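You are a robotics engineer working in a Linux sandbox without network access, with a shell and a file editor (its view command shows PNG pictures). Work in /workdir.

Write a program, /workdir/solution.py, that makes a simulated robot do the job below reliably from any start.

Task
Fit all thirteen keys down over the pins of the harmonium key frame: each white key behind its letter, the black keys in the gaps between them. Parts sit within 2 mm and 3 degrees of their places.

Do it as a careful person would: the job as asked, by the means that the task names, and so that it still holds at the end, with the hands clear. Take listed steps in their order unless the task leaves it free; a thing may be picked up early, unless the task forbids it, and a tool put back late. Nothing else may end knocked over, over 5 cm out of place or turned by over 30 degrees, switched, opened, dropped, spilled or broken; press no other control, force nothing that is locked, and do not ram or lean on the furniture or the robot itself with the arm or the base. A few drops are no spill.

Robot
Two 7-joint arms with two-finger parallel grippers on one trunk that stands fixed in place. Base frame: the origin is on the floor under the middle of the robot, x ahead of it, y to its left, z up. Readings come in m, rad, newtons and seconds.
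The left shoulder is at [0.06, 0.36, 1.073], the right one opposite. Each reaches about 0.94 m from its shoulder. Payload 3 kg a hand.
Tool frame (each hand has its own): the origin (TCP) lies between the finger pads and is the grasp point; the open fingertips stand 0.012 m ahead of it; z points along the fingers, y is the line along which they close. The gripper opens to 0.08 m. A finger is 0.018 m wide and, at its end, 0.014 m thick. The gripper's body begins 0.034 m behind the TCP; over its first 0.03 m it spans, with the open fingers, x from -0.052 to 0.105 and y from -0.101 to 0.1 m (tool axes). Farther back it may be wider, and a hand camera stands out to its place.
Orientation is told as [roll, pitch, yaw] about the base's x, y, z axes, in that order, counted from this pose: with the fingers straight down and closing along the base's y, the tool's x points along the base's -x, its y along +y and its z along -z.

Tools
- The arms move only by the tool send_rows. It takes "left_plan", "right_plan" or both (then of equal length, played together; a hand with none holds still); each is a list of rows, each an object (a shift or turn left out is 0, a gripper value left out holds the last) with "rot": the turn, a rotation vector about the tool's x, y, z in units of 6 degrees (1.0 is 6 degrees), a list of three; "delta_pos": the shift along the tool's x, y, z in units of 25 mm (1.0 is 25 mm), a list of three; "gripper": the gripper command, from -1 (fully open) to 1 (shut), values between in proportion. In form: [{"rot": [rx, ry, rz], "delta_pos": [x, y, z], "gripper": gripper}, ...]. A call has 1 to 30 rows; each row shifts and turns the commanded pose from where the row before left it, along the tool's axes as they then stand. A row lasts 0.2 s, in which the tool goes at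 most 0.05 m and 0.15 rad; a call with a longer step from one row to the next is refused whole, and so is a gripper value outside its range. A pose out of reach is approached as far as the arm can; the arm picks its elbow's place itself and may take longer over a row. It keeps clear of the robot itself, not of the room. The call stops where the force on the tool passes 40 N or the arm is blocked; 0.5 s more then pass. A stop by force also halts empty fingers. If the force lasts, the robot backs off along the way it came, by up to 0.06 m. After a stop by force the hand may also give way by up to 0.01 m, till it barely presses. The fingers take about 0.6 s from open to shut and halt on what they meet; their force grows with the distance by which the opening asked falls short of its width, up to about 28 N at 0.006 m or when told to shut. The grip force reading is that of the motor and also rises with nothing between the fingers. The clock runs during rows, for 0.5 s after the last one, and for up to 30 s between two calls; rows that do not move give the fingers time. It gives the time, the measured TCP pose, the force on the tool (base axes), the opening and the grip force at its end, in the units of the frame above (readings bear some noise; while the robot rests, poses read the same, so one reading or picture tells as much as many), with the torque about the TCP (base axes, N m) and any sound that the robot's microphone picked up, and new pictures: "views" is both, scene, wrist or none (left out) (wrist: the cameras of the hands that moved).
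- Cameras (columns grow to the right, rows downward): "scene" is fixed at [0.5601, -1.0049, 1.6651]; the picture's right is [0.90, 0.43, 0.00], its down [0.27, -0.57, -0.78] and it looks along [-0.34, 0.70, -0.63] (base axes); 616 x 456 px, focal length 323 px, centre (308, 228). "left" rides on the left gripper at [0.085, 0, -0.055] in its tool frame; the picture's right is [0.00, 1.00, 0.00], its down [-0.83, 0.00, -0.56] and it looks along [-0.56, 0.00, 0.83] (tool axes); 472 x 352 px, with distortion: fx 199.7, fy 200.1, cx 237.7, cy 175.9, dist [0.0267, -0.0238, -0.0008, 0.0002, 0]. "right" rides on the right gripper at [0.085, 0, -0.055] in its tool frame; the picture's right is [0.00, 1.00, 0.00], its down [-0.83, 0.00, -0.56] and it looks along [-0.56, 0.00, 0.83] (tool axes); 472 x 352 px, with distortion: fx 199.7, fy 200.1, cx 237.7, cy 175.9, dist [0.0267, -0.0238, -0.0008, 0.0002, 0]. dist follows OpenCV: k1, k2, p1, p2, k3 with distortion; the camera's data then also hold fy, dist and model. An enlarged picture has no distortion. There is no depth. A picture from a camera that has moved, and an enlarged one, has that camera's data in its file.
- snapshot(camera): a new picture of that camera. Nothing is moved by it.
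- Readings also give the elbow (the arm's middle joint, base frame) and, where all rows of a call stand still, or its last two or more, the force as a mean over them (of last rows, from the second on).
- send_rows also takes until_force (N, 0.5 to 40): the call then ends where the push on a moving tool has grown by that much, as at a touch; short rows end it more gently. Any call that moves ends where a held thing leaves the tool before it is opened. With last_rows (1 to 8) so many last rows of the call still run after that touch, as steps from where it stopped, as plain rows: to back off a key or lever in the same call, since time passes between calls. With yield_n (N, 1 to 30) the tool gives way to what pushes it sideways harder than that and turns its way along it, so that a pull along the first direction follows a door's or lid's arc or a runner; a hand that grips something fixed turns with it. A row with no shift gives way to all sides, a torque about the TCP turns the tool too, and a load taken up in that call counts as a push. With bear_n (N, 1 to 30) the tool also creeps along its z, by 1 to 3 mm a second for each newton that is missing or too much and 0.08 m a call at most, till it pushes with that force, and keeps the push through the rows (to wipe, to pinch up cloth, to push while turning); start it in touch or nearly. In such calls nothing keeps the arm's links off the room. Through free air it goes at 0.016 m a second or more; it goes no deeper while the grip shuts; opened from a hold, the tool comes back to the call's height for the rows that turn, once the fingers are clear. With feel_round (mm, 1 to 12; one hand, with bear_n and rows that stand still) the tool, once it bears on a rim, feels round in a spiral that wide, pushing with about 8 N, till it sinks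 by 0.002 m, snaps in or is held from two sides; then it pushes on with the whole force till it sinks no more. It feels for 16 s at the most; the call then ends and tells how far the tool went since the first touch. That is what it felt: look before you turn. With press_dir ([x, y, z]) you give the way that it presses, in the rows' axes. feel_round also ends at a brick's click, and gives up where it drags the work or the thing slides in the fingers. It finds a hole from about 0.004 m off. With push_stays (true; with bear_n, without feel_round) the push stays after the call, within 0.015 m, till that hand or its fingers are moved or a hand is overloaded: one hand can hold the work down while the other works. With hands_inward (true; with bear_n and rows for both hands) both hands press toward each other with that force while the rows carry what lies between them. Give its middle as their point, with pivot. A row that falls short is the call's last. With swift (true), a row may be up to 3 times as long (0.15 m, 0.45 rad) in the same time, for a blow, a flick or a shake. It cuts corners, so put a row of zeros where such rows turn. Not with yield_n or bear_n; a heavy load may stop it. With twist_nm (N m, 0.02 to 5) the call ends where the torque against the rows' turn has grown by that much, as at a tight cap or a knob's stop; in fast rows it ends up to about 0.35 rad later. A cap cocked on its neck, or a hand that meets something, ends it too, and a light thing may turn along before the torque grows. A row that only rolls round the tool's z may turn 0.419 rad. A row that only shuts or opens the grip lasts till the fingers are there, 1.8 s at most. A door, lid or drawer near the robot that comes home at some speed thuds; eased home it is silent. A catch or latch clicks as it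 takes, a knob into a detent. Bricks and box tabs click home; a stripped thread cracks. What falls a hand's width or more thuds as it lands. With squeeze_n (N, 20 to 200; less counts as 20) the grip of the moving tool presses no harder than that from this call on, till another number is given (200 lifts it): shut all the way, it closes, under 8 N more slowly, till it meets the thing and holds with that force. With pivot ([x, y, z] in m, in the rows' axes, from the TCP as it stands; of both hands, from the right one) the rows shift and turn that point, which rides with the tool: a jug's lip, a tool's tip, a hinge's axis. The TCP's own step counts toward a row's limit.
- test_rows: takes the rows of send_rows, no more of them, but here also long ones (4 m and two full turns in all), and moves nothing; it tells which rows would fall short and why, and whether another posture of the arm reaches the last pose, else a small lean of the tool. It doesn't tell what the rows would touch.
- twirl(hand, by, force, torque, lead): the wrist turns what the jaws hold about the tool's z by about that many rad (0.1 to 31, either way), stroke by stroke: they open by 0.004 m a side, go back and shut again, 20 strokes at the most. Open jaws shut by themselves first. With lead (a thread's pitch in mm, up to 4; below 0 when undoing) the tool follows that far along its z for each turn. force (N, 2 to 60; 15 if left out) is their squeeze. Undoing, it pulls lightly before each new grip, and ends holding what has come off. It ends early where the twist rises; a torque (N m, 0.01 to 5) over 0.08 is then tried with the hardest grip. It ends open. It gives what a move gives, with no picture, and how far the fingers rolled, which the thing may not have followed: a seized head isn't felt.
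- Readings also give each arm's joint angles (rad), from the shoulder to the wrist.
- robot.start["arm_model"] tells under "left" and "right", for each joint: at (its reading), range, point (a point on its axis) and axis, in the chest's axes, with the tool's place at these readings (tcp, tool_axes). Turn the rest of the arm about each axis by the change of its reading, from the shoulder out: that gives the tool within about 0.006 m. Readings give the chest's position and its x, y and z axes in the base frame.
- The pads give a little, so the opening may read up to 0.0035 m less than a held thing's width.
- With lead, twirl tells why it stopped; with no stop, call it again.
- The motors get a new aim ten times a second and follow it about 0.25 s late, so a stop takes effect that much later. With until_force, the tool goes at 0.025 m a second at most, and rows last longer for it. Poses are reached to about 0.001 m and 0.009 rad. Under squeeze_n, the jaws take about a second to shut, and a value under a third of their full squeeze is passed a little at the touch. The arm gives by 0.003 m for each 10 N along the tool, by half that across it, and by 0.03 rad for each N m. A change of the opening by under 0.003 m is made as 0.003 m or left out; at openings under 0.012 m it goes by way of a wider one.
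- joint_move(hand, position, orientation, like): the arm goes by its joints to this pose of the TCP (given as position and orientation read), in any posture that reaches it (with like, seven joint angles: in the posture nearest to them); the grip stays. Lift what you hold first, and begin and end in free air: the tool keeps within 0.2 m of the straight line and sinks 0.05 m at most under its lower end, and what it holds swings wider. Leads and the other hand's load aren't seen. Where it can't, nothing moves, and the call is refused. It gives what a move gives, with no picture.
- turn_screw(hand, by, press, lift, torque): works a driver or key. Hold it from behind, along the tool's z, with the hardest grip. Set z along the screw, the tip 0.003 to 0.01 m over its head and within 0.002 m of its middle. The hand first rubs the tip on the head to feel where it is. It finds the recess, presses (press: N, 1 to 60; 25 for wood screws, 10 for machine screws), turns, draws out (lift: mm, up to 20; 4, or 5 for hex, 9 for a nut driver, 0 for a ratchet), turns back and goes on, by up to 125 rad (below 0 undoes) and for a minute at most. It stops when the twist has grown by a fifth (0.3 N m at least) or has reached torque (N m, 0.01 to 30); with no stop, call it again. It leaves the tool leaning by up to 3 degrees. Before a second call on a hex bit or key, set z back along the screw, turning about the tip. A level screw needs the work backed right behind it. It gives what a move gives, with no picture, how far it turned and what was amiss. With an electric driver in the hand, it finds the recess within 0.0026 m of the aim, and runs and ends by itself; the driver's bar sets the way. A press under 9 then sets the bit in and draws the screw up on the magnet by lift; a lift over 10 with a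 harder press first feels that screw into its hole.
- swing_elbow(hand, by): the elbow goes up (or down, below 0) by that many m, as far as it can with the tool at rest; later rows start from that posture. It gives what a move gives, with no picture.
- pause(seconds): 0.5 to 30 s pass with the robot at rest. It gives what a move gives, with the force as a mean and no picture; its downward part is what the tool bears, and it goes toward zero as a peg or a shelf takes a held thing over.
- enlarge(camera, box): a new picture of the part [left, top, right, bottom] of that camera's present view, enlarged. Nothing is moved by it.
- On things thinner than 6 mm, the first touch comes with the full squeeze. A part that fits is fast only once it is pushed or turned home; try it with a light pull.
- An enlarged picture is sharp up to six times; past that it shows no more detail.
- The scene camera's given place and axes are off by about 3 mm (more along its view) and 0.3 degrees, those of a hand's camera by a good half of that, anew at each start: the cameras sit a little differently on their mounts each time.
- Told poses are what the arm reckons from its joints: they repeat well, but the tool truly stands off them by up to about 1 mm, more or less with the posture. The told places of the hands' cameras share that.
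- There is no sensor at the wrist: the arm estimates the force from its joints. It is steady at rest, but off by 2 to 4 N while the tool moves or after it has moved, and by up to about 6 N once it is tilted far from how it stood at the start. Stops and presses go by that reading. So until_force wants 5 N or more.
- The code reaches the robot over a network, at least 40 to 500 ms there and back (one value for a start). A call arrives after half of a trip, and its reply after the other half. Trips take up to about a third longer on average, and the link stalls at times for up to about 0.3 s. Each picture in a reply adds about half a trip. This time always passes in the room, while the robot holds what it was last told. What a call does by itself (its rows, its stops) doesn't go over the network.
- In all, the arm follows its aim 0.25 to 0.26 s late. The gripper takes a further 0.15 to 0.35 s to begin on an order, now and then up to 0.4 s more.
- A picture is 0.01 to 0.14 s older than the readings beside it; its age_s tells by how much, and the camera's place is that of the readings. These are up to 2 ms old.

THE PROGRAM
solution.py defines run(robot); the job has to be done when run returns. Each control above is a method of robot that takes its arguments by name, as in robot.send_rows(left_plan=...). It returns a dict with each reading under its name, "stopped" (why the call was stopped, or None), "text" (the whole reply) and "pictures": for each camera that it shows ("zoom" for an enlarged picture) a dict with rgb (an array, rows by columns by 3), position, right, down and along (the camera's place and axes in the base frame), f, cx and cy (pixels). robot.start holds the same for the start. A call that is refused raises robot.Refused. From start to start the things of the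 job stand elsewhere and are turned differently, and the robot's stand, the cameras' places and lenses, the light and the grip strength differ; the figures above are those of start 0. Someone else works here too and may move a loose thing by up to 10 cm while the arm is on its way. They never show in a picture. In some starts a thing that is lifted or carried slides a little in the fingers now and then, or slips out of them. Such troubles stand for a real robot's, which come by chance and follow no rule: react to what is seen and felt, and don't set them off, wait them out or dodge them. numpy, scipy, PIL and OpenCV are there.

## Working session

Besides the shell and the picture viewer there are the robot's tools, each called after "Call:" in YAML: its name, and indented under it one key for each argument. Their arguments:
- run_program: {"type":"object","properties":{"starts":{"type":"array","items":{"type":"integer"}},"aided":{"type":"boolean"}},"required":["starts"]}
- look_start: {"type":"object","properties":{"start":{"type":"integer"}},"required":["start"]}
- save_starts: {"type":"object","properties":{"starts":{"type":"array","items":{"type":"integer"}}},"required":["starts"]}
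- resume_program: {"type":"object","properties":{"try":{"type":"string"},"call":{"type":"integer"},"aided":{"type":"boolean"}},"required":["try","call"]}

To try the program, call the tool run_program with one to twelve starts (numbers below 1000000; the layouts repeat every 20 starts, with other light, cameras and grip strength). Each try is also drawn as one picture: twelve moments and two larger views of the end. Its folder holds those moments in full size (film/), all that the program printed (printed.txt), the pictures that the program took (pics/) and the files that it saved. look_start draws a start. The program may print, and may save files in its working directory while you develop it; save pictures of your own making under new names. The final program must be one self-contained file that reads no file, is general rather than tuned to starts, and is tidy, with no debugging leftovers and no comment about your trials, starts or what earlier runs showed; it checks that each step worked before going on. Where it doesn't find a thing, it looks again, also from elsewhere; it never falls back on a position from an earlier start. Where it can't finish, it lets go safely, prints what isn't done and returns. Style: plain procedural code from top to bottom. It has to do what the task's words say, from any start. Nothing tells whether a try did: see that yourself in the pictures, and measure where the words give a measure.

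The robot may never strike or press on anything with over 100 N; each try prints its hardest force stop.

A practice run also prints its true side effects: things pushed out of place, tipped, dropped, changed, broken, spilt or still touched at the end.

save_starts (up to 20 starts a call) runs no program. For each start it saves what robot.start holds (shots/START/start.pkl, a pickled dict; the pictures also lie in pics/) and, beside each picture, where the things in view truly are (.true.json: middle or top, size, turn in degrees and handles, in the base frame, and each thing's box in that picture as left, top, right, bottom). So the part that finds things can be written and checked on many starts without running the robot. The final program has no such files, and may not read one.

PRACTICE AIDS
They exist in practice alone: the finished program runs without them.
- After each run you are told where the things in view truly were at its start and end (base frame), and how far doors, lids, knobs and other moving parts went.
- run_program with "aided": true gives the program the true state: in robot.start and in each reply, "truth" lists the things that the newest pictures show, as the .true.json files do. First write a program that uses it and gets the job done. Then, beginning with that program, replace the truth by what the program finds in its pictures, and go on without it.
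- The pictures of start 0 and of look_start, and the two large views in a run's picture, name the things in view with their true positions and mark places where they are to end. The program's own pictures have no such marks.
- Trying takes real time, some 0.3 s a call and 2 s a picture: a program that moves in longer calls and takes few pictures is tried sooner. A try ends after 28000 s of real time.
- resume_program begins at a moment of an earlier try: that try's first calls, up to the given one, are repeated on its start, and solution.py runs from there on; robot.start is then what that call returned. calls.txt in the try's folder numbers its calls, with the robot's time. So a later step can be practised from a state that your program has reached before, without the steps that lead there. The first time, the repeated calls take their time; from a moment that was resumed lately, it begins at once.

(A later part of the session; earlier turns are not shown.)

```bash
cd /workdir && cat src/f_handle.py
```

```text
# ---------------------------------------------------------------- picking a key up and putting it down

GRIP_DEPTH = 8 * MM
CARRY_HEIGHT = 75 * MM
HANDOVER_HEIGHT = 165 * MM


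def balance_point(kind):
    return {"black": 102, "high C": 90}.get(kind, 82) * MM


def grip_spots(key, hand, ends, anywhere=False):
    """Where along a key a hand may take it, so as to reach it at each of some poses.

    To be fitted, a key is taken about its middle; to be moved aside it may be taken anywhere.
    """
    spots = [*range(66 if key.kind == "black" else 62, 107 if quarters_rolled(key.pose) else 127, 4)]
    if anywhere:
        spots += [54, 122, 148, 160, 172, 186] if key.kind == "black" else [4, 16, 28, *range(114, 187, 12)]
    return [x for x in MM * np.array(spots) if all(stretch(hand, end @ shift(x)) < REACH for end in ends)]


def grasp_at(key, x):
    """The tool's pose in a key's frame that takes it squarely from above at x, and the key's width there."""
    box = next(box for box in key_boxes(key.kind) if x < box[1, 0])
    upright = turn(x=-quarters_rolled(key.pose) * np.pi / 2)
    _, wide, high = np.abs(upright[:3, :3].T @ (box[1] - box[0]))
    return shift(x, *box.mean(0)[1:]) @ upright @ shift(z=high / 2 - GRIP_DEPTH + TIP) @ DOWNWARD, wide


def squared(key):
    """The pose that the fingers will give a key that leans to one side, and how much more room it takes till then."""
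    lean = (roll_of(key.pose) + np.pi / 4) % (np.pi / 2) - np.pi / 4
    axis = shift(*key_middle(key.kind))
    return key.pose @ axis @ turn(x=-lean) @ inv(axis), abs(np.sin(lean)) * key_boxes(key.kind)[0, 1, 2]


def surroundings(job, key):
    """Points that fill all that is near a key."""
    points = np.vstack([filling(*thing) for thing in [*solids(job, but=key), (job.frame, PIN_ROWS)]])
    return points[norm(points - middle_of(key), axis=1) < 0.14]


def plan_grasp(job, key, spots, moved=np.eye(4)):
    """Where to take a key: near its balance point, with room for the fingers, and elsewhere after failures.

    A leaning key is taken lower down, since the fingers would ride up on its sloping faces.
    """
    points = surroundings(job, key)
    liked = balance_point(key.kind) + (0.0, 0.0, 0.03, -0.08, 0.09, -0.03)[key.failures % 6]
    pose, extra = squared(key)
    plans = []
    for x, margin in itertools.product(spots, (0.008, 0.004)):
        grasp, wide = grasp_at(key, x)
        grasp = grasp @ shift(z=min(extra / 2, apply(pose @ grasp, (0, 0, TIP))[2] - bench(job) - 0.002))
        goal, opening = moved @ pose @ grasp, wide + extra + margin
        gap = distances(points, goal, hand_boxes(opening)).min(initial=1.0)
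        plans.append(SimpleNamespace(merit=min(gap, 0.003) - 0.04 * abs(x - liked) + 0.3 * margin,
                                     goal=goal, grasp=grasp, wide=wide, opening=opening, gap=gap))
    return max(plans, key=lambda plan: plan.merit)


def hemmed_in(job, key, spots):
    """Whether the fingers have too little room beside a key; more is asked for after each failure."""
    return plan_grasp(job, key, spots).gap < min(key.failures - 0.5, 2) * MM


def plan_drag(job, key, spots):
    """How to slide a hemmed-in key into the open under the shut fingertips: their first and last pose, or None."""
    points = surroundings(job, key)
    tips = (squared(key)[0] @ grasp_at(key, x)[0] @ shift(0, aside, TIP - GRIP_DEPTH) @ turn(x=tilt) @ shift(z=-TIP)
            for tilt in (0, 0.25, -0.25) for aside in MM * np.array([0, 5, -5, 10, -10])
            for x in sorted(spots, key=lambda x: abs(x - balance_point(key.kind))))
    tips = (tip for tip in tips if distances(points, raised(tip, -0.002), hand_boxes(0)).min(initial=1.0) > MM)
    tip = next(tips, None)
    across = level_at(key.pose, (0, 0, 0))[:3, 1]
    for aside in (0.024, -0.024, 0.016, -0.016, 0.008, -0.008) if tip is not None else ():
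        moved = shift(*across * aside)
        on_bench = min(job.lain) < apply(moved, middle_of(key))[1] < max(job.lain)
        free = distances(points, moved @ key.pose, key_boxes(key.kind)).min(initial=1.0) > -MM
        if on_bench and free and plan_grasp(job, key, spots, moved).gap > 2 * MM:
            return tip, moved @ tip
    return None


def measure_held(hand, key, sharp=False):
    """A key's pose in the fingers, or None.  It can slide and swing there, but hardly go aside."""
    edges_of = partial(key_edges, key.kind)
    before = hand.tool @ hand.held
    found, _ = search([hand.view], edges_of, before, hand.tool, (0.008, 0, 0.006, 0, 0.2, 0), MM)
    views = [hand.view]
    if sharp:
        front, tail = key_boxes(key.kind)
        front[1, 0], tail[0, 0] = front[0, 0] + 0.04, 0.13
        views = [closer(hand, apply(found, corners([box]))) for box in (front, tail)]
    aside = np.array([0.0005, 0.002, 0.004]) if sharp else np.full(3, 1e-4)
    spread = (0.002, aside[0], 0.001, aside[1], 0.02, aside[2])
    fits = [fit(views, edges_of, guess, hand.tool, spread, reaches=(1.5, 1.0, 0.7, 0.6)) for guess in (before, found)]
    pose, quality = fits[fits[1][1] > fits[0][1] + (0.03 if sharp else 0.1)]
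    print('    held', 'sharp' if sharp else '', np.round(twist(inv(hand.tool) @ pose @ inv(hand.held)) * 1000, 1), [round(f[1], 2) for f in fits], width(hand))  # DEV
    if sharp:
        quality -= colour_doubt(hand.view, key.kind, pose)
    return inv(hand.tool) @ pose if quality > (0.6 if sharp else 0.45) else None


def still_held(hand, key):
    """Whether the key is still in the fingers; if not, it is taken to be somewhere below them."""
    if width(hand) > 0.005:
        return True
    print('  SLIPPED OUT', np.round(hand.aim[:3, 3], 3))  # DEV
    key.pose, hand.held = hand.aim @ hand.held, None
    move(hand, [raised(hand.aim, 0.06)], rest=4)
    return False


def follow_held(hand, key, sharp=False):
    """Bring the key's pose in the fingers up to date; tells whether it is there and was seen."""
    held = measure_held(hand, key, sharp) if still_held(hand, key) else None
    if held is not None:
        hand.held = held
    return held is not None


def let_go(hand, opening):
    move(hand, [hand.aim], opening=opening, rest=3)
    hand.held = None
    move(hand, [raised(hand.aim, 0.05)])


def hover(job, hand, key, spots):
    """Look at a key from just over where it is to be gripped."""
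    grasp, wide = grasp_at(key, min(spots, key=lambda x: abs(x - balance_point(key.kind))))
    return travel(hand, raised(squared(key)[0] @ grasp, 0.06), bench(job) + 0.11, opening=wide + 0.008, look=True)


def grip(job, hand, key, spots):
    """Go down and close the fingers on a key; tells whether they hold it.

    A leaning key is taken as low as the fingers get, and may be held by two edges.
    """
    plan = plan_grasp(job, key, spots)
    print('    plan x', round(plan.grasp[0, 3] * 1000), 'gap', round(plan.gap * 1000, 1), 'margin', round((plan.opening - plan.wide) * 1000))  # DEV
    move(hand, [raised(plan.goal, 0.055)], opening=plan.opening, rest=1)
    if not lower(hand, plan.goal, 0.005):
        if not leaning(key) or hand.aim[2, 3] > plan.goal[2, 3] + 0.014:
            move(hand, [raised(plan.goal, 0.06)])
            return False
        move(hand, [raised(hand.aim, -0.002)])
    move(hand, [hand.aim], opening=0.0, rest=2, look=True, squeeze_n=20 if leaning(key) else 200)
    x, _, z = apply(inv(hand.tool) @ plan.goal, (0, 0, 0))
    hand.held = shift(x, 0, z) @ inv(plan.grasp)
    if leaning(key):
        holds = plan.wide - 0.003 < width(hand) < plan.opening - 0.002
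    else:
        holds = abs(width(hand) - plan.wide) < 0.003 and follow_held(hand, key)
    if not holds:
        print('  BAD GRIP', width(hand))  # DEV
        let_go(hand, max(plan.opening, width(hand) + 0.006))
    return hand.held is not None


def drag(hand, first, last):
    """Slide a key along the bench under the shut fingertips."""
    print('  DRAG', np.round(last[:3, 3] - first[:3, 3], 3))  # DEV
    move(hand, [raised(first, 0.05)], opening=0.0, rest=4)
    lower(hand, raised(first, -0.004))
    if hand.aim[2, 3] < first[2, 3] + 0.012:
        move(hand, [hand.aim, hand.aim, hand.aim, last @ inv(first) @ hand.aim], 0.004, bear_n=8)
    move(hand, [raised(hand.aim, 0.06)], 0.02)


def pick(job, hand, key, spots):
    """Take a loose key and lift it clear, or first slide it free; tells whether the hand then holds it."""
    found = park(other_hand(job, hand)) and hover(job, hand, key, spots) and locate(job, hand, key)
    forget(job, key)
    stroke = plan_drag(job, key, spots) if found and hemmed_in(job, key, spots) else None
    if stroke:
        drag(hand, *stroke)
    elif found and grip(job, hand, key, spots):
        move(hand, [raised(hand.aim, CARRY_HEIGHT)], 0.02, look=True)
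        follow_held(hand, key)
    return hand.held is not None


def carry(job, hand, pose):
    """Bring the held key to a pose, over all that stands on the bench, and look at it."""
    goal = pose @ inv(hand.held)
    height = bench(job) + CARRY_HEIGHT + goal[2, 3] - pose[2, 3]
    return park(other_hand(job, hand)) and travel(hand, goal, height, step=0.03, look=True)


def free_place(job, key, suits, yaw=0.0, depths=(0.0, -0.02, -0.04, -0.06)):
    """The barest place for a key in the row of keys, of those that suit, and the gap around it.

    A key on its side lies so low that the gripper's body wants room as well.
    """
    ample = 0.09 if quarters_rolled(key.pose) else 0.03
    points = np.vstack([filling(*thing) for thing in solids(job, but=key)])
    points = points[points[:, 2] < bench(job) + 0.005]
    room = MM * np.array([[[-100, -12, -50], [100, 12, 50]]])
    best = -np.inf, None, -np.inf
    for ahead in depths:
        for y in np.arange(min(job.lain) + 0.02, max(job.lain) - 0.02, 0.005):
            place = pose_of((apply(job.frame, FRAME_BOXES[0].mean(0))[0] + ahead, y, bench(job)), (0, 0, yaw))
            if suits(place):
                gap = distances(points[np.abs(points[:, 1] - y) < 0.15], place, room).min(initial=1.0)
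                merit = min(gap, ample) + 0.02 * (ahead - abs(y - key.pose[1, 3]))
                best = max(best, (merit, place, gap), key=lambda item: item[0])
    return best[1:]


def put_down(job, hand, key, place):
    """Lay the held key on the bench, or below the hand if it can't get there; tells whether it is at the place."""
    pose = place @ lying(key.kind, quarters_rolled(key.pose))
    arrived = carry(job, hand, raised(pose, 0.045))
    follow_held(hand, key)
    if hand.held is None:
        return False
    if not arrived:
        pose[:2, 3] = (hand.aim @ hand.held)[:2, 3]
    goal = pose @ inv(hand.held)
    if arrived:
        move(hand, [raised(goal, 0.03)])
    if not still_held(hand, key):
        return False
    lower(hand, raised(goal, -0.001))
    let_go(hand, width(hand) + 0.008)
    key.pose = pose
    return arrived


def turn_over(job, hand, key, spots):
    """Roll the held key by a quarter turn: the other hand takes its tail, rolls it and hands it back."""
    helper = other_hand(job, hand)
    yaw = np.sign(helper.shoulder[1]) * np.pi / 2
    roll = quarters_rolled(key.pose) * np.pi / 2
    by = -np.pi / 2 if quarters_rolled(key.pose) == 1 else np.pi / 2
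    place, _ = free_place(job, key, lambda at: max(stretch(hand, at) + 0.05, stretch(helper, at) - 0.06) < REACH,
                          yaw, depths=[0.0])
    if place is None:
        return False
    pose = raised(place, HANDOVER_HEIGHT) @ turn(x=roll) @ shift(*-key_middle(key.kind))
    if not carry(job, hand, pose) or not follow_held(hand, key):
        return False
    key.pose = hand.tool @ hand.held
    tail = key.pose @ shift(0.176, *key_boxes(key.kind)[1].mean(0)[1:]) @ turn(x=-roll)
    # The helper's camera turns between facing the robot and facing up, where it is clear of the bench.
    start = 0.0 if by * yaw < 0 else -by
    facing, before, after = (tail @ turn(x=angle) @ turn(y=-np.pi / 2) for angle in (-yaw, start, start + by))
    back = shift(z=-0.06)
    if move(helper, [raised(facing @ back, 0.08), before @ back, before], 0.025, opening=0.05):
        move(helper, [before], opening=0.0, rest=3, squeeze_n=200)
    print('    helper', width(helper), helper.reply[helper.name + "_ft_force"], helper.reply[helper.name + "_joint angles"])  # DEV
    if 0.008 < width(helper) < 0.026:
        helper.held = inv(before) @ key.pose
        let_go(hand, 0.05)
        move(helper, [after], rest=2)
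        key.pose = helper.aim @ helper.held
        for _ in range(3):
            if hand.held is None and helper.held is not None and still_held(helper, key):
                hover(job, hand, key, spots)
                locate(job, hand, key)
                grip(job, hand, key, spots)
    turned, helper.held = helper.held is not None, None
    move(helper, [helper.aim], opening=0.05, rest=3)
    for goal in (helper.aim @ back, raised(facing @ back, 0.08), helper.park):
        if not move(helper, [goal]):
            move(helper, [goal])
    hand.reply = helper.reply
    return hand.held is not None and still_held(hand, key) and turned


# ---------------------------------------------------------------- fitting a key over its pins

def holes(slot):
    """The front and rear pin holes in a key's underside."""
    return MM * np.array([(26, 0, 0), (176, np.mean(TAILS[slot]), 0)] if slot in TAILS else [(68, 0, 0), (176, 0, 0)])


def misplacement(slot, pose, target):
    """How far each of a key's holes is from where it should be, in the target's axes."""
    return apply(inv(target) @ pose, holes(slot)) - holes(slot)


def line_up(job, hand, key, slot):
    """Hold the key over its place, and measure both it and the frame in one view."""
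    forward = min(0.0, 0.072 - inv(hand.held)[0, 3])
    for last_chance in (False, True):
        arrived = carry(job, hand, seat(job, slot) @ shift(forward, 0, 0.045))
        if not follow_held(hand, key, sharp=True) or not arrived:
            return False
        if measure_frame(job, hand, job.frame, [(hand.tool @ hand.held, key_boxes(key.kind))]):
            return True
        if last_chance or not find_frame(job):
            return False


def sink(job, hand, key, slot, aside):
    """Lower the key till both pins are in it; False if it catches or moves in the fingers."""
    for height in (0.03, 0.017, GRIP_DEPTH + 0.002):
        goal = seat(job, slot) @ shift(0, aside, height) @ inv(hand.held)
        free = lower(hand, goal, 0.003, look=True) if height < 0.03 else move(hand, [goal], 0.01, look=True)
        held = measure_held(hand, key) if still_held(hand, key) else None
        if held is not None: print('    at', np.round(misplacement(slot, hand.tool @ hand.held, seat(job, slot)).ravel() * 1000, 2), free)  # DEV
        if not free or held is None or np.abs(misplacement(slot, held, hand.held)).max() > 0.0025:
            return False
    return True


def measure_fitted(job, hand, slot, aside):
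    """Look at a key in the frame from two sides; gives its pose, or None if it isn't there."""
    key, views = job.fitted[slot], []
    if not park(other_hand(job, hand)):
        return None
    for side in (-1, 1):
        above = job.frame @ shift(0.07, SLOT_Y[slot] * MM + side * aside, 0.115) @ DOWNWARD
        travel(hand, within_reach(hand, above, REACH), above[2, 3], opening=0.08, look=True)
        measure_frame(job, hand, job.frame)
        views.append(hand.view)
    fits = []
    for front, rear in ((0, 0), (0.006, 0.006), (0.014, 0), (0.014, 0.014), (0, 0.026), (0.014, 0.026)):
        guess = seat(job, slot) @ shift(0.026, 0, front) @ turn(y=(front - rear) / 0.15) @ shift(-0.026)
        fits.append(fit(views, partial(key_edges, key.kind), guess, guess @ shift(0.1, 0, 0.02),
                        (0.002, 0.002, 0.005, 0.01, 0.04, 0.01), solids(job, but=key)))
        if fits[-1][1] > 0.8:
            break
    pose, quality = max(fits, key=lambda item: item[1])
    print('    seated', slot, np.round(misplacement(slot, pose, seat(job, slot)).ravel() * 1000, 1), round(quality, 2))  # DEV
    return pose if quality > 0.55 else None


def press(job, hand, slot):
    """Press gently on a key with the shut fingertips."""
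    print('  PRESS')  # DEV
    top = seat(job, slot) @ grasp_at(job.fitted[slot], 0.03 if slot in TAILS else 0.1)[0] @ shift(z=-GRIP_DEPTH)
    travel(hand, raised(top, 0.025), bench(job) + 0.115, opening=0.0)
    lower(hand, raised(top, -0.002), 0.002)


def on_its_pins(job, slot, pose, rise):
    error = misplacement(slot, pose, seat(job, slot))
    return np.abs(error[:, :2]).max() < max(0.002, rise / 3) and error[:, 2].max() < rise


def check_fitted(job, hand, key, slot):
    """Make sure that a key is down on its pins, pressing it if it is only stuck on them."""
    forget(job, key)
    job.fitted[slot], key.pose, pose = key, seat(job, slot), None
    for aside in (0.04, 0.06, 0.025):
        if pose is not None:
            press(job, hand, slot)
        pose = measure_fitted(job, hand, slot, aside)
        if pose is None:
            find_frame(job)
        elif on_its_pins(job, slot, pose, 0.0015):
            return True
        elif not on_its_pins(job, slot, pose, 0.011):
            break
    del job.fitted[slot]
    if pose is not None:
        key.pose = pose
        job.loose.append(key)
    return False


def insert(job, hand, key, slot):
    """Fit the held key, trying a little to either side if it catches; tells whether it is in."""
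    left, right = (SLOT_Y[slot] + step in [SLOT_Y[other] for other in job.fitted] for step in (23.5, -23.5))
    lean = 0.5 * (right - left) if slot in TAILS else 0.0
    for aside in MM * (lean + np.array([0, 0, 0.6, -0.6, 1.2, -1.2])):
        if hand.held is None or not line_up(job, hand, key, slot):
            break
        if sink(job, hand, key, slot, aside):
            let_go(hand, width(hand) + 0.006)
        if hand.held is None:
            return check_fitted(job, hand, key, slot)
        print('  CAUGHT')  # DEV
        move(hand, [raised(hand.aim, 0.03)], 0.01)
    return False
```

```bash
cd /workdir && cat src/e_map.py src/d_robot.py
```

```text
# ---------------------------------------------------------------- knowing where things are

PATIENCE = 6


def bench(job):
    return job.frame[2, 3]


def seat(job, slot):
    return job.frame @ shift(0, SLOT_Y[slot] * MM, FELT_Z * MM)


def solids(job, but=None):
    """All that is known to be there, as (pose, boxes), but for one key."""
    keys = [(key.pose, key_boxes(key.kind)) for key in [*job.loose, *job.fitted.values()] if key is not but]
    hands = [(hand.aim, hand_boxes(width(hand))) for hand in job.hands if hand.held is not None]
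    return [(job.frame, FRAME_BOXES), *keys, *hands]


def over_frame(job, point):
    return distances(np.array([[point[0], point[1], bench(job) + 0.01]]), job.frame, FRAME_BOXES)[0] < 0.01


def overlaps(job, key):
    """Whether a key would be inside the bench or something else that is known."""
    points = spine(key)
    inside = [distances(points, *thing) < 0 for thing in solids(job, but=key)]
    return np.any(inside, 0).mean() > 0.2 or points[:, 2].min() < bench(job)


def missing(job, dark=None):
    """The kinds of key that are neither fitted nor known to lie anywhere; the black or the white ones, or all."""
    wanted = Counter(kind_for(slot) for slot in SLOT_Y if slot not in job.fitted)
    return [kind for kind in wanted - Counter(key.kind for key in job.loose) if dark in (None, kind == "black")]


def forget(job, key):
    job.loose = [other for other in job.loose if other is not key]


def other_hand(job, hand):
    return job.hands[hand is job.hands[0]]


def within_reach(hand, pose, reach):
    """The pose, drawn toward the hand's shoulder as far as needed."""
    return shift(*(hand.shoulder[:2] - pose[:2, 3]) * max(0.0, 1 - reach / stretch(hand, pose))) @ pose


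def look_from(job, place, offset, yaw=0.0):
    """Look down from an offset to a place, with the hand that is nearer to it; gives that hand, or None."""
    hand = min(job.hands, key=lambda hand: stretch(hand, shift(*place)))
    if not park(other_hand(job, hand)):
        return None
    pose = within_reach(hand, pose_of(np.add(place, offset), (0, 0, yaw)) @ DOWNWARD, REACH - 0.02)
    travel(hand, pose, pose[2, 3], opening=0.08 if hand.held is None else None, look=True)
    return hand


def measure_frame(job, hand, guess, screens=()):
    """Fit the frame's dots near a guess, and take that as its place if they are the right ones."""
    to_dots = shift(DOTS_X * MM, 0, DOTS_Z * MM)
    screens = [*screens, *((key.pose, key_boxes(key.kind)) for key in job.loose if over_frame(job, middle_of(key)))]
    pose, _ = search([hand.view], dot_edges, guess, guess @ to_dots, (0.009, 0.009, 0, 0, 0, 0.04), screens=screens)
    view = closer(hand, apply(pose, dot_edges(None)[:, :3]))
    pose, quality = fit([view], dot_edges, pose, pose @ to_dots, (0.005, 0.005, 0.004, 0.004, 0.002, 0.02), screens)
    middles = np.array([(DOTS_X, SLOT_Y[name], DOTS_Z) for name in WHITES])
    errors = [hue_error(view, name, pose, middle) for name, middle, seen
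              in zip(WHITES, middles, in_sight(view, apply(pose, middles * MM), screens)) if seen]
    print('    frame', hand.name, np.round(twist(inv(guess) @ pose) * 1000, 1), round(quality, 2), np.round(np.median(errors), 2))  # DEV
    if quality < 0.7 or len(errors) < 3 or np.median(errors) > 0.12:
        return False
    pose = level_at(pose, to_dots[:3, 3]) @ inv(to_dots)
    for key in job.fitted.values():
        key.pose = pose @ inv(job.frame) @ key.pose
    job.frame = pose
    return True


def find_frame(job):
    """Look over the bench till the frame shows, starting where it was last seen."""
    around = shift(0.58) if job.frame is None else job.frame
    for x, y in itertools.product((0, 0.1, -0.1), (0, -0.15, 0.15, -0.3, 0.3)):
        place = apply(around, (x, y, 0))
        hand = look_from(job, place, (0, 0, job.hands[0].park[2, 3] - place[2]), heading(around))
        guesses = [job.frame, spot_frame(hand.view)] if hand else []
        if any(guess is not None and measure_frame(job, hand, guess) for guess in guesses):
            return True
    return False


def note_key(job, kind, pose, patience):
    """Add a key to the loose ones, unless it can't be there or has led to so many failures there."""
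    key = SimpleNamespace(kind=kind, pose=pose, moves=0)
    key.failures = sum(other == kind and norm(place - middle_of(key)) < 0.015 for other, place in job.failed)
    if kind in missing(job) and key.failures < patience and not overlaps(job, key):
        job.loose.append(key)
        job.lain.append(middle_of(key)[1])
        print('  spotted', kind, np.round(middle_of(key), 3), round(np.degrees(heading(pose))), 'roll', round(np.degrees(roll_of(pose))), 'pitch', round(np.degrees(pose[2, 0])), 'fails', key.failures)  # DEV


def strange_bars(job, view):
    """The bars in a view that lie along no known key and may be missing ones, as (dark, bar)."""
    for dark in (False, True):
        for bar in spot_bars(view, bench(job), dark) if missing(job, dark) else ():
            ends = apply(bar, [(-0.04, 0, 0.02), (0.04, 0, 0.02)])
            known = [level_at(key.pose, key_middle(key.kind)) for key in [*job.loose, *job.fitted.values()]
                     if (key.kind == "black") == dark]
            explained = any((np.abs(apply(inv(pose), ends)[:, :2]) < (0.12, 0.01)).all() for pose in known)
            if not explained and abs(apply(inv(view.pose), bar[:3, 3])[0]) < 0.15:
                yield dark, bar


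def spot_upright(job, view):
    """Note the upright keys that a view shows."""
    for dark, bar in strange_bars(job, view):
        kind, pose, quality = name_bar(view, dark, bar)
        if quality > 0.8:
            note_key(job, kind, pose, patience=1)


def spot_fallen(job, place, pairs):
    """What may be missing keys near a place, lying any way up, as (kind, pose, quality), the best first."""
    views, sightings = [close for _, close in pairs], []
    # A key that fell on the frame may not stand out from the fitted ones.
    along_frame = pose_of(place + (0, 0, 0.02), (0, 0, heading(job.frame)))
    hints = [(False, along_frame), (True, along_frame)] if over_frame(job, place) else []
    for whole, close in pairs:
        for dark, bar in [*strange_bars(job, whole), *hints]:
            if norm(bar[:2, 3] - place[:2]) > 0.11:
                continue
            name, upright, _ = name_bar(whole, dark, bar)
            for kind in missing(job, dark):
                poses = [upright] * (kind == name) + guess_fallen(views, close, kind, bar)
                poses = [pose for pose in poses if not overlaps(job, SimpleNamespace(kind=kind, pose=pose))]
                sightings += [(kind, *fit_fallen(views, kind, pose, solids(job))) for pose in poses[:8]]
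    return sorted(sightings, key=lambda sighting: -sighting[2])


def examine(job, place, least_quality=0.7):
    """Look at a place from three sides: check the keys known there, and note others however they lie."""
    place, pairs = np.array([place[0], place[1], bench(job) + 0.01]), []
    for offset in ((-0.09, 0, 0.19), (0.01, -0.09, 0.19), (0.01, 0.09, 0.19)):
        hand = look_from(job, place, offset)
        if hand:
            pairs.append((hand.view, closer(hand, place + [(-0.12, 0, 0), (0.12, 0, 0), (0, -0.12, 0), (0, 0.12, 0)])))
    views = [whole for whole, _ in pairs]
    for key in [key for key in job.loose if norm(middle_of(key) - place) < 0.12 and views]:
        pose, quality = fit(views, partial(key_edges, key.kind), key.pose, level_at(key.pose, key_middle(key.kind)),
                            (0.003, 0.003, 0.001, 0.01, 0.005, 0.03), solids(job, but=key), (4, 2.5, 1.5, 1))
        print('    check', key.kind, np.round(twist(inv(key.pose) @ pose) * 1000, 1), round(quality, 2))  # DEV
        key.pose = pose
        if quality < 0.62:
            forget(job, key)
    for view in views:
        spot_upright(job, view)
    for kind, pose, quality in spot_fallen(job, place, pairs):
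        if quality > 0.55 and kind in missing(job): print('    fallen', kind, round(quality, 2))  # DEV
        if quality > least_quality:
            note_key(job, kind, pose, PATIENCE)


def survey(job, rounds):
    """Look along the bench for missing keys, then closely at all that might be one; each round from elsewhere."""
    x, y, _ = apply(job.frame, FRAME_BOXES[0].mean(0))
    near = job.failed[-1][1] if job.failed else np.array([x, y - 0.5, 0])
    row = sorted(y + np.arange(-0.42, 0.5, 0.13), key=lambda aside: abs(aside - near[1]))
    for ahead, offset, yaw in [(-0.045, 0, 0), (0.05, 0.06, 0), (-0.12, -0.06, 0), (0.03, 0.08, -np.pi / 2)][:rounds]:
        views = []
        for aside in row:
            hand = look_from(job, (x + ahead, aside + offset, bench(job)), (0, 0, 0.25), yaw) if missing(job) else None
            if hand:
                views.append(hand.view)
                spot_upright(job, hand.view)
        places = [bar[:3, 3] for view in views for _, bar in strange_bars(job, view) if abs(bar[0, 3] - x) < 0.13]
        places = [place for place in places if not over_frame(job, place)]
        while places and missing(job):
            place = min(places, key=lambda place: norm((place - near)[:2]))
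            places = [other for other in places if norm(other - place) > 0.06]
            examine(job, place)


def locate(job, hand, key):
    """Measure a key from close above; tells whether it is there."""
    screens = solids(job, but=key)
    guess, _ = search([hand.view], partial(key_edges, key.kind), key.pose, level_at(key.pose, key_middle(key.kind)),
                      (0.009, 0.006, 0, 0, 0, 0.04), screens=screens)
    pose, quality = fit_resting(hand.view, key.kind, guess, screens, slack=2.0)
    print('    confirm', key.kind, np.round(twist(inv(key.pose) @ pose) * 1000, 1), round(quality, 2), round((pose[2, 3] - bench(job)) * 1000, 1))  # DEV
    plain = not (quarters_rolled(key.pose) or leaning(key) or key.failures or over_frame(job, middle_of(key)))
    there = quality > (0.75 if plain else 0.55)
    if there:
        key.pose = pose
    return there


# ---------------------------------------------------------------- moving a hand and looking with it

REACH = 0.79


def told_pose(reply, name):
    pose = shift(*reply[name + "_position"])
    pose[:3, :3] = Rotation.from_euler("xyz", reply[name + "_orientation"]).as_matrix()
    return pose @ DOWNWARD


def make_hand(robot, name):
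    """A hand's state.  aim is its commanded pose, tool its pose at the last look, held a key's pose in it."""
    aim = told_pose(robot.start, name)
    model = robot.start["arm_model"][name]
    shoulder = np.add(robot.start["chest position"], model["point"][0])
    return SimpleNamespace(robot=robot, name=name, reply=robot.start, aim=aim, tool=aim, view=None, held=None,
                           mount=inv(aim) @ camera_pose(robot.start["pictures"][name]), correction=np.eye(4),
                           shoulder=shoulder, posture=np.array(robot.start[name + "_joint angles"]),
                           wrist_middle=np.mean(model["range"][6]),
                           wrist_sense=-np.sign(np.dot(model["axis"][6], model["tool_axes"][2])),
                           park=shift(0.45, np.sign(shoulder[1]) * 0.45, shoulder[2]) @ DOWNWARD)


def width(hand):
    return hand.reply[hand.name + "_width"]


def joints(hand):
    return np.array(hand.reply[hand.name + "_joint angles"])


def stretch(hand, pose):
    return norm(pose[:2, 3] - hand.shoulder[:2])


def move(hand, goals, step=0.035, opening=None, rest=0, look=False, **options):
    """Take the tool through the poses in straight lines; tells whether it got there unhindered."""
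    rows, aim = [], hand.aim
    for goal in goals:
        way = twist(inv(aim) @ goal)
        count = int(max(norm(way[:3]) / step, norm(way[3:]) / 0.14)) + 1
        poses = [aim @ pose_of(way[:3] * i / count, way[3:] * i / count) for i in range(count + 1)]
        for row in [twist(inv(before) @ after) for before, after in zip(poses, poses[1:])] + [np.zeros(6)]:
            rows.append({"delta_pos": (row[:3] / 0.025).tolist(), "rot": (np.degrees(row[3:]) / 6).tolist()})
        aim = goal
    rows += [{"delta_pos": [0, 0, 0]} for _ in range(rest + look)]
    if opening is not None:
        rows[0]["gripper"] = 1 - min(opening, 0.08) / 0.04
    while rows:
        plan, rows = rows[:30], rows[30:]
        hand.reply = hand.robot.send_rows(**{hand.name + "_plan": plan}, **options,
                                          views="wrist" if look and not rows else "none")
        if hand.reply["stopped"]:
            break
    error = twist(inv(aim) @ told_pose(hand.reply, hand.name))
    arrived = not hand.reply["stopped"] and norm(error[:3]) < 0.004 and norm(error[3:]) < 0.04
    if not arrived: print('      short', hand.name, str(hand.reply["stopped"])[:70], np.round(error * 1000, 1), hand.reply[hand.name + "_ft_force"])  # DEV
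    if look:
        take_view(hand, hand.reply if arrived else hand.robot.snapshot(camera=hand.name))
        # Each move ends a little off at random, so the aim follows the seen pose only in part.
        error = twist(inv(aim) @ hand.tool) * min(0.8, 0.35 + 4 * norm(aim[:3, 3] - hand.aim[:3, 3]))
        aim = aim @ pose_of(error[:3], error[3:])
    hand.aim = aim if arrived else told_pose(hand.reply, hand.name)
    return arrived


def take_view(hand, reply):
    picture = reply["pictures"][hand.name]
    hand.tool = camera_pose(picture) @ inv(hand.mount)
    hand.view = make_view(picture, hand.correction, [(hand.tool, hand_boxes(width(hand)))])


def closer(hand, points):
    """The hand's view enlarged about some points, where that shows more."""
    size = np.array(hand.view.rgb.shape[1::-1])
    pixels = project(hand.view, points)
    low, high = np.clip([pixels.min(0) - 14, pixels.max(0) + 14], 0, size)
    share = max(*((high - low) / size), 0.2)
    if share > 0.8:
        return hand.view
    low = np.clip((low + high - share * size) / 2, 0, (1 - share) * size)
    reply = hand.robot.enlarge(camera=hand.name, box=np.r_[low, low + share * size].astype(int).tolist())
    return make_view(reply["pictures"]["zoom"], hand.correction, hand.view.screens)


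def travel(hand, goal, height, **options):
    """Go to a pose by way of a safe height, turning the wrist the way that it has room for."""
    yaw = heading(hand.aim)
    now, then = (complex(*(pose[:2, 3] - hand.shoulder[:2])) for pose in (hand.aim, goal))
    room = hand.wrist_sense * (hand.wrist_middle - joints(hand)[6]) + np.angle(then / now)
    by = room + (heading(goal) - yaw - room + np.pi) % (2 * np.pi) - np.pi
    if abs(by) > 1:
        height = max(height, hand.park[2, 3] - 0.1)
    start, end = (raised(pose, max(0.0, height - pose[2, 3])) for pose in (hand.aim, goal))
    if abs(by) > 1:
        middle = pose_of((start[:3, 3] + end[:3, 3]) / 2, (0, 0, yaw + by / 2 - np.pi)) @ DOWNWARD
        return move(hand, [start, middle, end, goal], **options)
    return move(hand, [start, end, goal], **options)


def park(hand):
    """Take a hand out of the way and undo any drift in its arm's posture; tells whether it is there."""
    arrived = norm(twist(inv(hand.aim) @ hand.park)) < 0.02 or travel(hand, hand.park, hand.park[2, 3] - 0.1)
    high = hand.aim[2, 3] > hand.park[2, 3] - 0.05
    if high and (not arrived or np.abs(joints(hand) - hand.posture).max() > 0.4):
        print('  posture', hand.name, joints(hand), hand.posture)  # DEV
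        try:
            hand.reply = hand.robot.joint_move(hand=hand.name, position=hand.park[:3, 3].tolist(),
                                               orientation=[0, 0, 0], like=hand.posture.tolist())
        except hand.robot.Refused:
            return arrived
        hand.aim = told_pose(hand.reply, hand.name)
    return norm(hand.aim[:3, 3] - hand.park[:3, 3]) < 0.02


def lower(hand, goal, step=0.004, **options):
    """Go down gently; a touch counts only if it repeats, since the force reading wanders."""
    for _ in range(2):
        if move(hand, [goal], step, until_force=7, **options):
            return True
        move(hand, [raised(hand.aim, 0.003)], **options)
    return False


def calibrate(hand):
    """Find out from the open finger pads how the camera sits on its mount."""
    points = apply(hand.tool, pad_edges(None)[:, :3])
    views = [closer(hand, half) for half in np.split(points, 2)]
    for view in views:
        view.screens = []
    guess, _ = search([SimpleNamespace(**{**vars(hand.view), "screens": []})], pad_edges, hand.tool, hand.tool,
                      (0.004, 0.004, 0.004, 0, 0, 0), 0.7 * MM)
    pads, quality = fit(views, pad_edges, guess, guess, [0.005] * 3 + [1e-4] * 3, reaches=(1.5, 1.0, 0.7, 0.5))
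    print('  pads', hand.name, np.round(twist(inv(hand.tool) @ pads)[:3] * 1000, 2), round(quality, 2))  # DEV
    if quality > 0.6:
        hand.correction = inv(hand.mount) @ inv(pads) @ hand.tool @ hand.mount
    return quality > 0.6
```

```bash
cd /workdir && cat src/a_geometry.py src/b_vision.py
```

```text
"""Fit the thirteen keys of a harmonium over the pins of its key frame.

The hand cameras find the frame and the keys by matching the edges of their known
shapes.  Each key is gripped by its top, measured in the fingers, lined up with the
frame in the same view, lowered onto its pins and checked.  White keys go in first.

Poses are 4 x 4 matrices in the base frame.  The frame and the keys have x from the
front of the white keys to the back, y toward low C and z up from their underside.
"""
import itertools
from collections import Counter
from functools import partial
from types import SimpleNamespace

import cv2
import numpy as np
from numpy.linalg import inv, norm
from scipy.spatial.transform import Rotation

MM = 0.001

# ---------------------------------------------------------------- the parts, in mm

# Sides of each white key's tail; its head is 22.5 wide and 48 long.
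TAILS = {"low C": (-1.75, 11.25), "D": (-7.25, 7.25), "E": (-11.25, 1.75), "F": (-0.75, 11.25),
         "G": (-4.5, 8.25), "A": (-8.25, 4.5), "B": (-11.25, 0.75), "high C": (-11.25, 11.25)}
WHITES = list(TAILS)
# Hue of each letter's dot, in degrees.
HUES = {"low C": 0, "D": 28, "E": 52, "F": 110, "G": 180, "A": 225, "B": 315, "high C": 0}
SLOT_Y = {name: 82.25 - 23.5 * i for i, name in enumerate(WHITES)}
SLOT_Y.update({"C#": 73.25, "D#": 44.25, "F#": 3.75, "G#": -23.5, "A#": -50.75})
CAP = np.array([(x, side * y, z) for side in (-1, 1) for x, y, z in
                [(50, 6.1, 0), (135, 6.1, 0), (50, 6.1, 19), (135, 6.1, 19), (54, 5.5, 31.5), (135, 5.5, 31.5)]])
FELT_Z = 27.0
DOTS_X, DOTS_Z, DOT_RADIUS = -11.0, 30.75, 8.5
FRAME_BOXES = MM * np.array([[[-20, -109, 0], [194, 109, 27]], [[-20, -109, 0], [-1, 109, 31]],
                             [[0, 95, 0], [194, 109, 40]], [[0, -109, 0], [194, -95, 40]]])
PIN_ROWS = MM * np.array([[[x - 1.5, -90, 27], [x + 1.5, 90, top]] for x, top in ((26, 41), (68, 41), (176, 53))])
TIP = 12 * MM


# ---------------------------------------------------------------- poses

def pose_of(position=(0, 0, 0), rotvec=(0, 0, 0)):
    pose = np.eye(4)
    pose[:3, :3] = Rotation.from_rotvec(rotvec).as_matrix()
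    pose[:3, 3] = position
    return pose


def shift(x=0.0, y=0.0, z=0.0):
    return pose_of((x, y, z))


def turn(x=0.0, y=0.0, z=0.0):
    return pose_of(rotvec=(x, y, z))


def twist(pose):
    """A pose as six numbers: its position and its rotation vector."""
    return np.r_[pose[:3, 3], Rotation.from_matrix(pose[:3, :3]).as_rotvec()]


def apply(pose, points):
    return np.asarray(points) @ pose[:3, :3].T + pose[:3, 3]


def heading(pose):
    return np.arctan2(pose[1, 0], pose[0, 0])


def level_at(pose, point):
    """Upright axes at a point of a thing, with x along the thing's heading."""
    return pose_of(apply(pose, point), (0, 0, heading(pose)))


def raised(pose, height):
    return shift(z=height) @ pose


DOWNWARD = turn(y=np.pi)


# ---------------------------------------------------------------- shapes

def corners(boxes):
    return np.array([point for box in boxes for point in itertools.product(*box.T)])


def key_boxes(kind):
    """A key as boxes: first the head of a white key or the cap of a black one, then the tail."""
    if kind == "black":
        return MM * np.array([[[50, -5.5, 0], [135, 5.5, 31.5]], [[135, -6.1, 0], [190, 6.1, 19]]])
    right, left = TAILS[kind]
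    return MM * np.array([[[0, -11.25, 0], [48, 11.25, 20]], [[48, right, 0], [190, left, 20]]])


def kind_for(slot):
    return slot if slot in TAILS else "black"


def key_middle(kind):
    points = corners(key_boxes(kind))
    return (points.min(0) + points.max(0)) / 2


def middle_of(key):
    return apply(key.pose, key_middle(key.kind))


def spine(key):
    """Points along the inside of a key."""
    return apply(key.pose, [(x, *box.mean(0)[1:]) for box in key_boxes(key.kind) for x in np.arange(*box[:, 0], 0.005)])


def roll_of(pose):
    return np.arctan2(pose[2, 1], pose[2, 2])


def quarters_rolled(pose):
    """How a key lies: 0 is upright, 2 upside down, 1 and 3 on either side."""
    return int(np.round(roll_of(pose) / (np.pi / 2))) % 4


def leaning(key):
    return abs(np.sin(2 * roll_of(key.pose))) > 0.4


def lying(kind, quarters):
    """The pose of a key that rests on the bench, rolled by quarter turns, about its middle."""
    pose = turn(x=quarters * np.pi / 2)
    if kind != "black" and quarters % 2:
        overhang = 11.25 + TAILS[kind][0] if quarters == 1 else 11.25 - TAILS[kind][1]
        pose = turn(y=np.arctan2(overhang, 142)) @ pose
    x, y, _ = apply(pose, key_middle(kind))
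    return shift(-x, -y, -apply(pose, corners(key_boxes(kind)))[:, 2].min()) @ pose


def hand_boxes(opening):
    """The fingers and the gripper's body as boxes in the tool frame."""
    w = opening / 2 / MM
    finger = np.array([[[-10, w, -7], [10, w + 14, TIP / MM]], [[-11, w, -15], [11, w + 20, -7]],
                       [[-13, w, -34], [13, w + 26, -15]]])
    other = finger * [1, -1, 1]
    other[:, :, 1] = other[:, ::-1, 1]
    return MM * np.concatenate([finger, other, [[[-52, -101, -64], [16, 101, -34]]]])


def filling(pose, boxes):
    """Points that fill the boxes, a few mm apart."""
    grids = [np.meshgrid(*[np.linspace(low, high, int((high - low) / 0.004) + 2) for low, high in box.T])
             for box in boxes]
    return apply(pose, np.vstack([np.stack(grid, -1).reshape(-1, 3) for grid in grids]))


def distances(points, pose, boxes):
    """How far each point is from the nearest of some boxes; below zero inside one."""
    local = apply(inv(pose), points)[:, None]
    return np.maximum(boxes[:, 0] - local, local - boxes[:, 1]).max(2).min(1)


def hidden(points, eye, boxes):
    """Which points have one of the boxes between them and the eye."""
    ray = eye - points
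    ray = np.where(np.abs(ray) < 1e-9, 1e-9, ray)
    t = (boxes[None] - points[:, None, None]) / ray[:, None, None]
    enter, leave = t.min(2).max(2), t.max(2).min(2)
    return ((leave > np.maximum(enter, 0) + 0.004) & (enter < 1)).any(1)


# Edges are rows of point, direction and sign.  The sign is 1 where the picture is
# brighter to the left of the direction, -1 where it is darker and 0 where it may be either.

def line(start, end, sign=0, step=3.0):
    start, end = np.array(start, float), np.array(end, float)
    length = norm(end - start)
    count = max(2, int(length / step))
    margin = min(0.8 / length, 0.3)
    along = np.linspace(margin, 1 - margin, count)[:, None]
    return np.hstack([(start + along * (end - start)) * MM,
                      np.tile((end - start) / length, (count, 1)), np.full((count, 1), sign)])


def circle(middle, radius, sign, count):
    angle = np.arange(count) * 2 * np.pi / count
    outward = np.stack([np.cos(angle), np.sin(angle), 0 * angle], 1)
    return np.hstack([(middle + radius * outward) * MM, np.cross([0, 0, 1], outward), np.full((count, 1), sign)])


def outline(points, eye):
    """The edges that bound a convex solid as the eye sees it."""
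    rays = points - eye / MM
    axis = rays.mean(0)
    across = np.linalg.svd(axis[None])[2][1:]
    flat = rays @ across.T / (rays @ axis)[:, None] * norm(axis)
    hull = points[cv2.convexHull(flat.astype(np.float32), returnPoints=False).ravel()]
    return [line(a, b, 0, 3.0 if abs(a[0] - b[0]) > 10 else 1.2) for a, b in zip(hull, np.roll(hull, -1, 0))]


def head_edges(eye):
    """What all white keys have in common, seen from above."""
    return np.vstack([line((0, 11.25, 20), (0, -11.25, 20), 1, 1.5), line((0, -11.25, 20), (48, -11.25, 20), 1),
                      line((48, 11.25, 20), (0, 11.25, 20), 1), circle((22, 0, 20.1), DOT_RADIUS, -1, 28)])


def fallen_edges(kind, eye):
    """The edges of a key that may lie any way up: its outline, and the marks that tell its top from its underside."""
    boxes = key_boxes(kind)
    front, tail = corners(boxes[:1]) / MM, corners(boxes[1:]) / MM
    edges = outline(CAP if kind == "black" else front, eye) + outline(tail, eye)
    sight = (eye - key_middle(kind)) / norm(eye - key_middle(kind))
    if sight[2] > 0.2:
        edges.append(circle((176, tail[:, 1].mean(), 19), 2, -1, 12))
    if kind == "black":
        boxes[0, 0, 0] = 54 * MM
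    elif sight[2] > 0.2:
        edges.append(circle((22, 0, 20.1), DOT_RADIUS, -1, 40))
    elif sight[2] < -0.2:
        edges.append(circle((26, 0, -0.1), 2.2, 1, 24))
    edges = np.vstack(edges)
    if kind != "black":
        joint = MM * np.array([[[47.9, TAILS[kind][0] - 0.1, -1], [48.1, TAILS[kind][1] + 0.1, 21]]])
        edges = edges[distances(edges[:, :3], np.eye(4), joint) > 0]
    return edges[~hidden(edges[:, :3], eye, boxes + MM * np.array([[0, 0.3, 1.2], [0, -0.3, -1.2]]))]


def key_edges(kind, eye):
    """The edges of a key that show from the eye, which is given in the key's own frame."""
    sight = eye - key_middle(kind)
    if sight[2] < abs(sight[1]) * 0.6:
        return fallen_edges(kind, eye)
    if kind == "black":
        edges = np.vstack([*outline(CAP, eye), line((136, -6.1, 19), (190, -6.1, 19), 1),
                           line((190, 6.1, 19), (136, 6.1, 19), 1), line((190, -6.1, 19), (190, 6.1, 19), 1, 1.2),
                           circle((176, 0, 19), 2, -1, 12)])
        boxes = key_boxes(kind)
        boxes[0, 0, 0] = 54 * MM
        return edges[~hidden(edges[:, :3], eye, boxes)]
    right, left = TAILS[kind]
    shoulders = [line((48, a, 20), (48, b, 20), 1, 1.2) for a, b in ((-11.25, right), (left, 11.25)) if b - a > 2]
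    return np.vstack([head_edges(eye), *shoulders, line((48, right, 20), (171, right, 20), 1),
                      line((171, left, 20), (48, left, 20), 1), line((135, right, 20), (135, left, 20), 1, 1.0),
                      line((190, right, 18.8), (190, left, 18.8), 1, 1.5),
                      circle((176, (right + left) / 2, 18.8), 2, -1, 10)])


def dot_edges(eye):
    return np.vstack([circle((DOTS_X, SLOT_Y[name], DOTS_Z), DOT_RADIUS, 1, 24) for name in WHITES])


def pad_edges(eye):
    """The finger pads as the hand's camera sees them when they are fully open."""
    return np.vstack([edge for side in (-1, 1) for edge in (
        line((10.2, side * 48, -7.1), (10.2, side * 48, 6.3), -side, 0.8),
        line((10.2, side * 40, -7.1), (10.2, side * 48, -7.1), -side, 0.6),
        line((10.2, side * 41, 7.3), (10.2, side * 52, 7.3), 0, 1.5),
        line((9.2, side * 46.7, -7.1), (-6.8, side * 47.3, -7.1), 0, 1.5))])


# ---------------------------------------------------------------- matching shapes to pictures

def camera_pose(picture):
    u, _, v = np.linalg.svd(np.stack([picture["right"], picture["down"], picture["along"]], 1))
    pose = shift(*picture["position"])
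    pose[:3, :3] = u @ v
    return pose


def make_view(picture, correction, screens):
    """A picture with its camera; screens are the (pose, boxes) that may hide things in it."""
    return SimpleNamespace(pose=camera_pose(picture) @ correction, rgb=picture["rgb"].astype(np.float32),
                           focal=np.array([picture["f"], picture.get("fy", picture["f"])]),
                           centre=np.array([picture["cx"], picture["cy"]]), dist=picture.get("dist"),
                           screens=screens)


def project(view, points):
    local = apply(inv(view.pose), points)
    depth = np.maximum(local[..., 2], 1e-3)
    x, y = local[..., 0] / depth, local[..., 1] / depth
    if view.dist is not None:
        k1, k2, p1, p2, k3 = view.dist
        r2 = np.minimum(x * x + y * y, 2.6)
        gain = 1 + r2 * (k1 + r2 * (k2 + r2 * k3))
        x, y = (x * gain + 2 * p1 * x * y + p2 * (r2 + 2 * x * x),
                y * gain + p1 * (r2 + 2 * y * y) + 2 * p2 * x * y)
    return np.stack([x, y], -1) * view.focal + view.centre


def sample(image, pixels):
    flat = pixels.astype(np.float32).reshape(len(pixels), -1, 2)
    values = cv2.remap(image, flat[..., 0], flat[..., 1], cv2.INTER_LINEAR, borderMode=cv2.BORDER_REPLICATE)
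    return values.reshape(pixels.shape[:-1] + image.shape[2:])


def in_sight(view, points, screens=()):
    pixels = project(view, points)
    seen = ((pixels > 3) & (pixels < np.array(view.rgb.shape[1::-1]) - 4)).all(1)
    for pose, boxes in [*view.screens, *screens]:
        seen &= ~hidden(apply(inv(pose), points), apply(inv(pose), view.pose[:3, 3]), boxes)
    return seen


def expected_edges(view, edges_of, pose, screens):
    """A shape's edges in a view: own points, pixels, normals, signs and pixels per metre."""
    eye = view.pose[:3, 3]
    edges = edges_of(apply(inv(pose), eye))
    edges = edges[in_sight(view, apply(pose, edges[:, :3]), screens)]
    points = apply(pose, edges[:, :3])
    pixels = project(view, points)
    along = project(view, apply(pose, edges[:, :3] + 1e-4 * edges[:, 3:6])) - pixels
    along /= norm(along, axis=1)[:, None] + 1e-12
    normals = np.stack([-along[:, 1], along[:, 0]], 1)
    scale = view.focal[0] / ((points - eye) @ view.pose[:3, 2])
    return edges[:, :3], pixels, normals, edges[:, 6], scale


def nearest_edges(view, pixels, normals, signs, reach):
    """How far along each normal the picture has its edge, in pixels, and whether it has one."""
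    steps = np.arange(-np.ceil(reach.max()) - 2.5, np.ceil(reach.max()) + 2.6, 0.5)
    aside = np.array([-1.0, 0, 1])[:, None] * (normals[:, ::-1] * [1, -1])[:, None, None]
    profile = sample(view.rgb, pixels[:, None, None] + steps[:, None, None] * normals[:, None, None] + aside).mean(2)
    taps = np.arange(-4, 5) * 0.5
    kernel = taps * np.exp(-taps ** 2 / 1.28)
    slope = np.lib.stride_tricks.sliding_window_view(profile, 9, axis=1) @ (kernel / (kernel @ taps))
    strength = norm(slope, axis=2) * (slope.sum(2) * signs[:, None] <= 0)
    before, here, after, steps = strength[:, :-2], strength[:, 1:-1], strength[:, 2:], steps[5:-5]
    peaks = (here >= before) & (here > after) & (here > 4) & (np.abs(steps) <= reach[:, None])
    score = peaks * np.sqrt(here) * np.exp(-(steps / reach[:, None]) ** 2)
    best = np.arange(len(pixels)), score.argmax(1)
    bend = np.minimum(before[best] - 2 * here[best] + after[best], -1e-6)
    return steps[best[1]] + 0.25 * (before[best] - after[best]) / bend, peaks.any(1)


def fit(views, edges_of, pose, pivot, spread, screens=(), reaches=(2.5, 1.5, 1.0, 0.8)):
    """Move a shape about the pivot's axes till its edges lie on those of the pictures.

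    spread tells how far each of the six ways may plausibly be off, reaches how far to
    look in each round, in mm.  Gives the pose and the share of the edges that match,
    leaving aside those that glare washes out.
    """
    def moved(motion):
        return pivot @ pose_of(motion[:3], motion[3:]) @ inv(pivot) @ pose

    def misses(motion):
        at = moved(motion)
        return np.concatenate([((project(view, apply(at, points)) - pixels) * normals).sum(1) / unit
                               for view, points, pixels, normals, unit in matches])

    motion, stiffness = np.zeros(6), 1 / np.square(spread)
    for reach in reaches:
        matches, expected = [], 0
        for view in views:
            points, pixels, normals, signs, scale = expected_edges(view, edges_of, moved(motion), screens)
            if len(points):
                offsets, found = nearest_edges(view, pixels, normals, signs, np.clip(reach * MM * scale, 2, 20))
                matches.append((view, points[found], (pixels + normals * offsets[:, None])[found], normals[found],
                                np.maximum(1, 0.35 * MM * scale[found])))
                flanks = pixels[:, None] + np.array([[-0.014], [0], [0.014]]) * (normals * scale[:, None])[:, None]
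                in_glare = ~found & (sample(view.rgb, flanks).min((1, 2)) > 195)
                expected += max(len(points) - in_glare.sum(), 0.7 * len(points))
        if sum(len(match[1]) for match in matches) < 12:
            return pose, 0.0
        miss = misses(motion)
        slopes = np.stack([(misses(motion + nudge) - miss) / 1e-5 for nudge in np.eye(6) * 1e-5], 1)
        step = np.zeros(6)
        for tolerance in (3 * reach, 1.5 * reach, reach, 0.7):
            weight = 1 / (1 + ((miss + slopes @ step) / tolerance) ** 2) ** 2
            step = -np.linalg.solve(slopes.T @ (slopes * weight[:, None]) + np.diag(stiffness),
                                    slopes.T @ (weight * miss) + stiffness * motion)
        motion = motion + step
    return moved(motion), float((np.abs(misses(motion)) < 1).sum() / expected)


def best_of(views, edges_of, pose, candidates, step, screens=()):
    """Of many poses near a given one, the one with most contrast along its edges, and its score."""
    score = np.zeros(len(candidates))
    for view in views:
        points, _, normals, signs, scale = expected_edges(view, edges_of, pose, screens)
        if len(points) >= 12:
            probe = normals * (0.7 * step * scale + 0.8)[:, None]
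            image = cv2.GaussianBlur(view.rgb, (0, 0), 0.4 + 0.3 * step * np.median(scale))
            pixels = project(view, points @ candidates[:, :3, :3].transpose(0, 2, 1) + candidates[:, None, :3, 3])
            change = sample(image, pixels + probe) - sample(image, pixels - probe)
            contrast = norm(change, axis=2) * (change.sum(2) * signs <= 0)
            score += (contrast / (contrast + 30)).mean(1) / len(views)
    return candidates[score.argmax()] if score.any() else pose, score.max()


def search(views, edges_of, pose, pivot, spans, step=1.5 * MM, screens=()):
    """Try a shape on a grid of poses within six spans about the pivot's axes; gives the best and its score."""
    sizes = [step] * 3 + [step / 0.08] * 3
    axes = [np.arange(-(span // size), span // size + 1) * size for span, size in zip(spans, sizes)]
    grid = np.array(list(itertools.product(*axes)))
    motions = np.tile(np.eye(4), (len(grid), 1, 1))
    motions[:, :3, :3], motions[:, :3, 3] = Rotation.from_rotvec(grid[:, 3:]).as_matrix(), grid[:, :3]
    return best_of(views, edges_of, pose, pivot @ motions @ inv(pivot) @ pose, step, screens)
```

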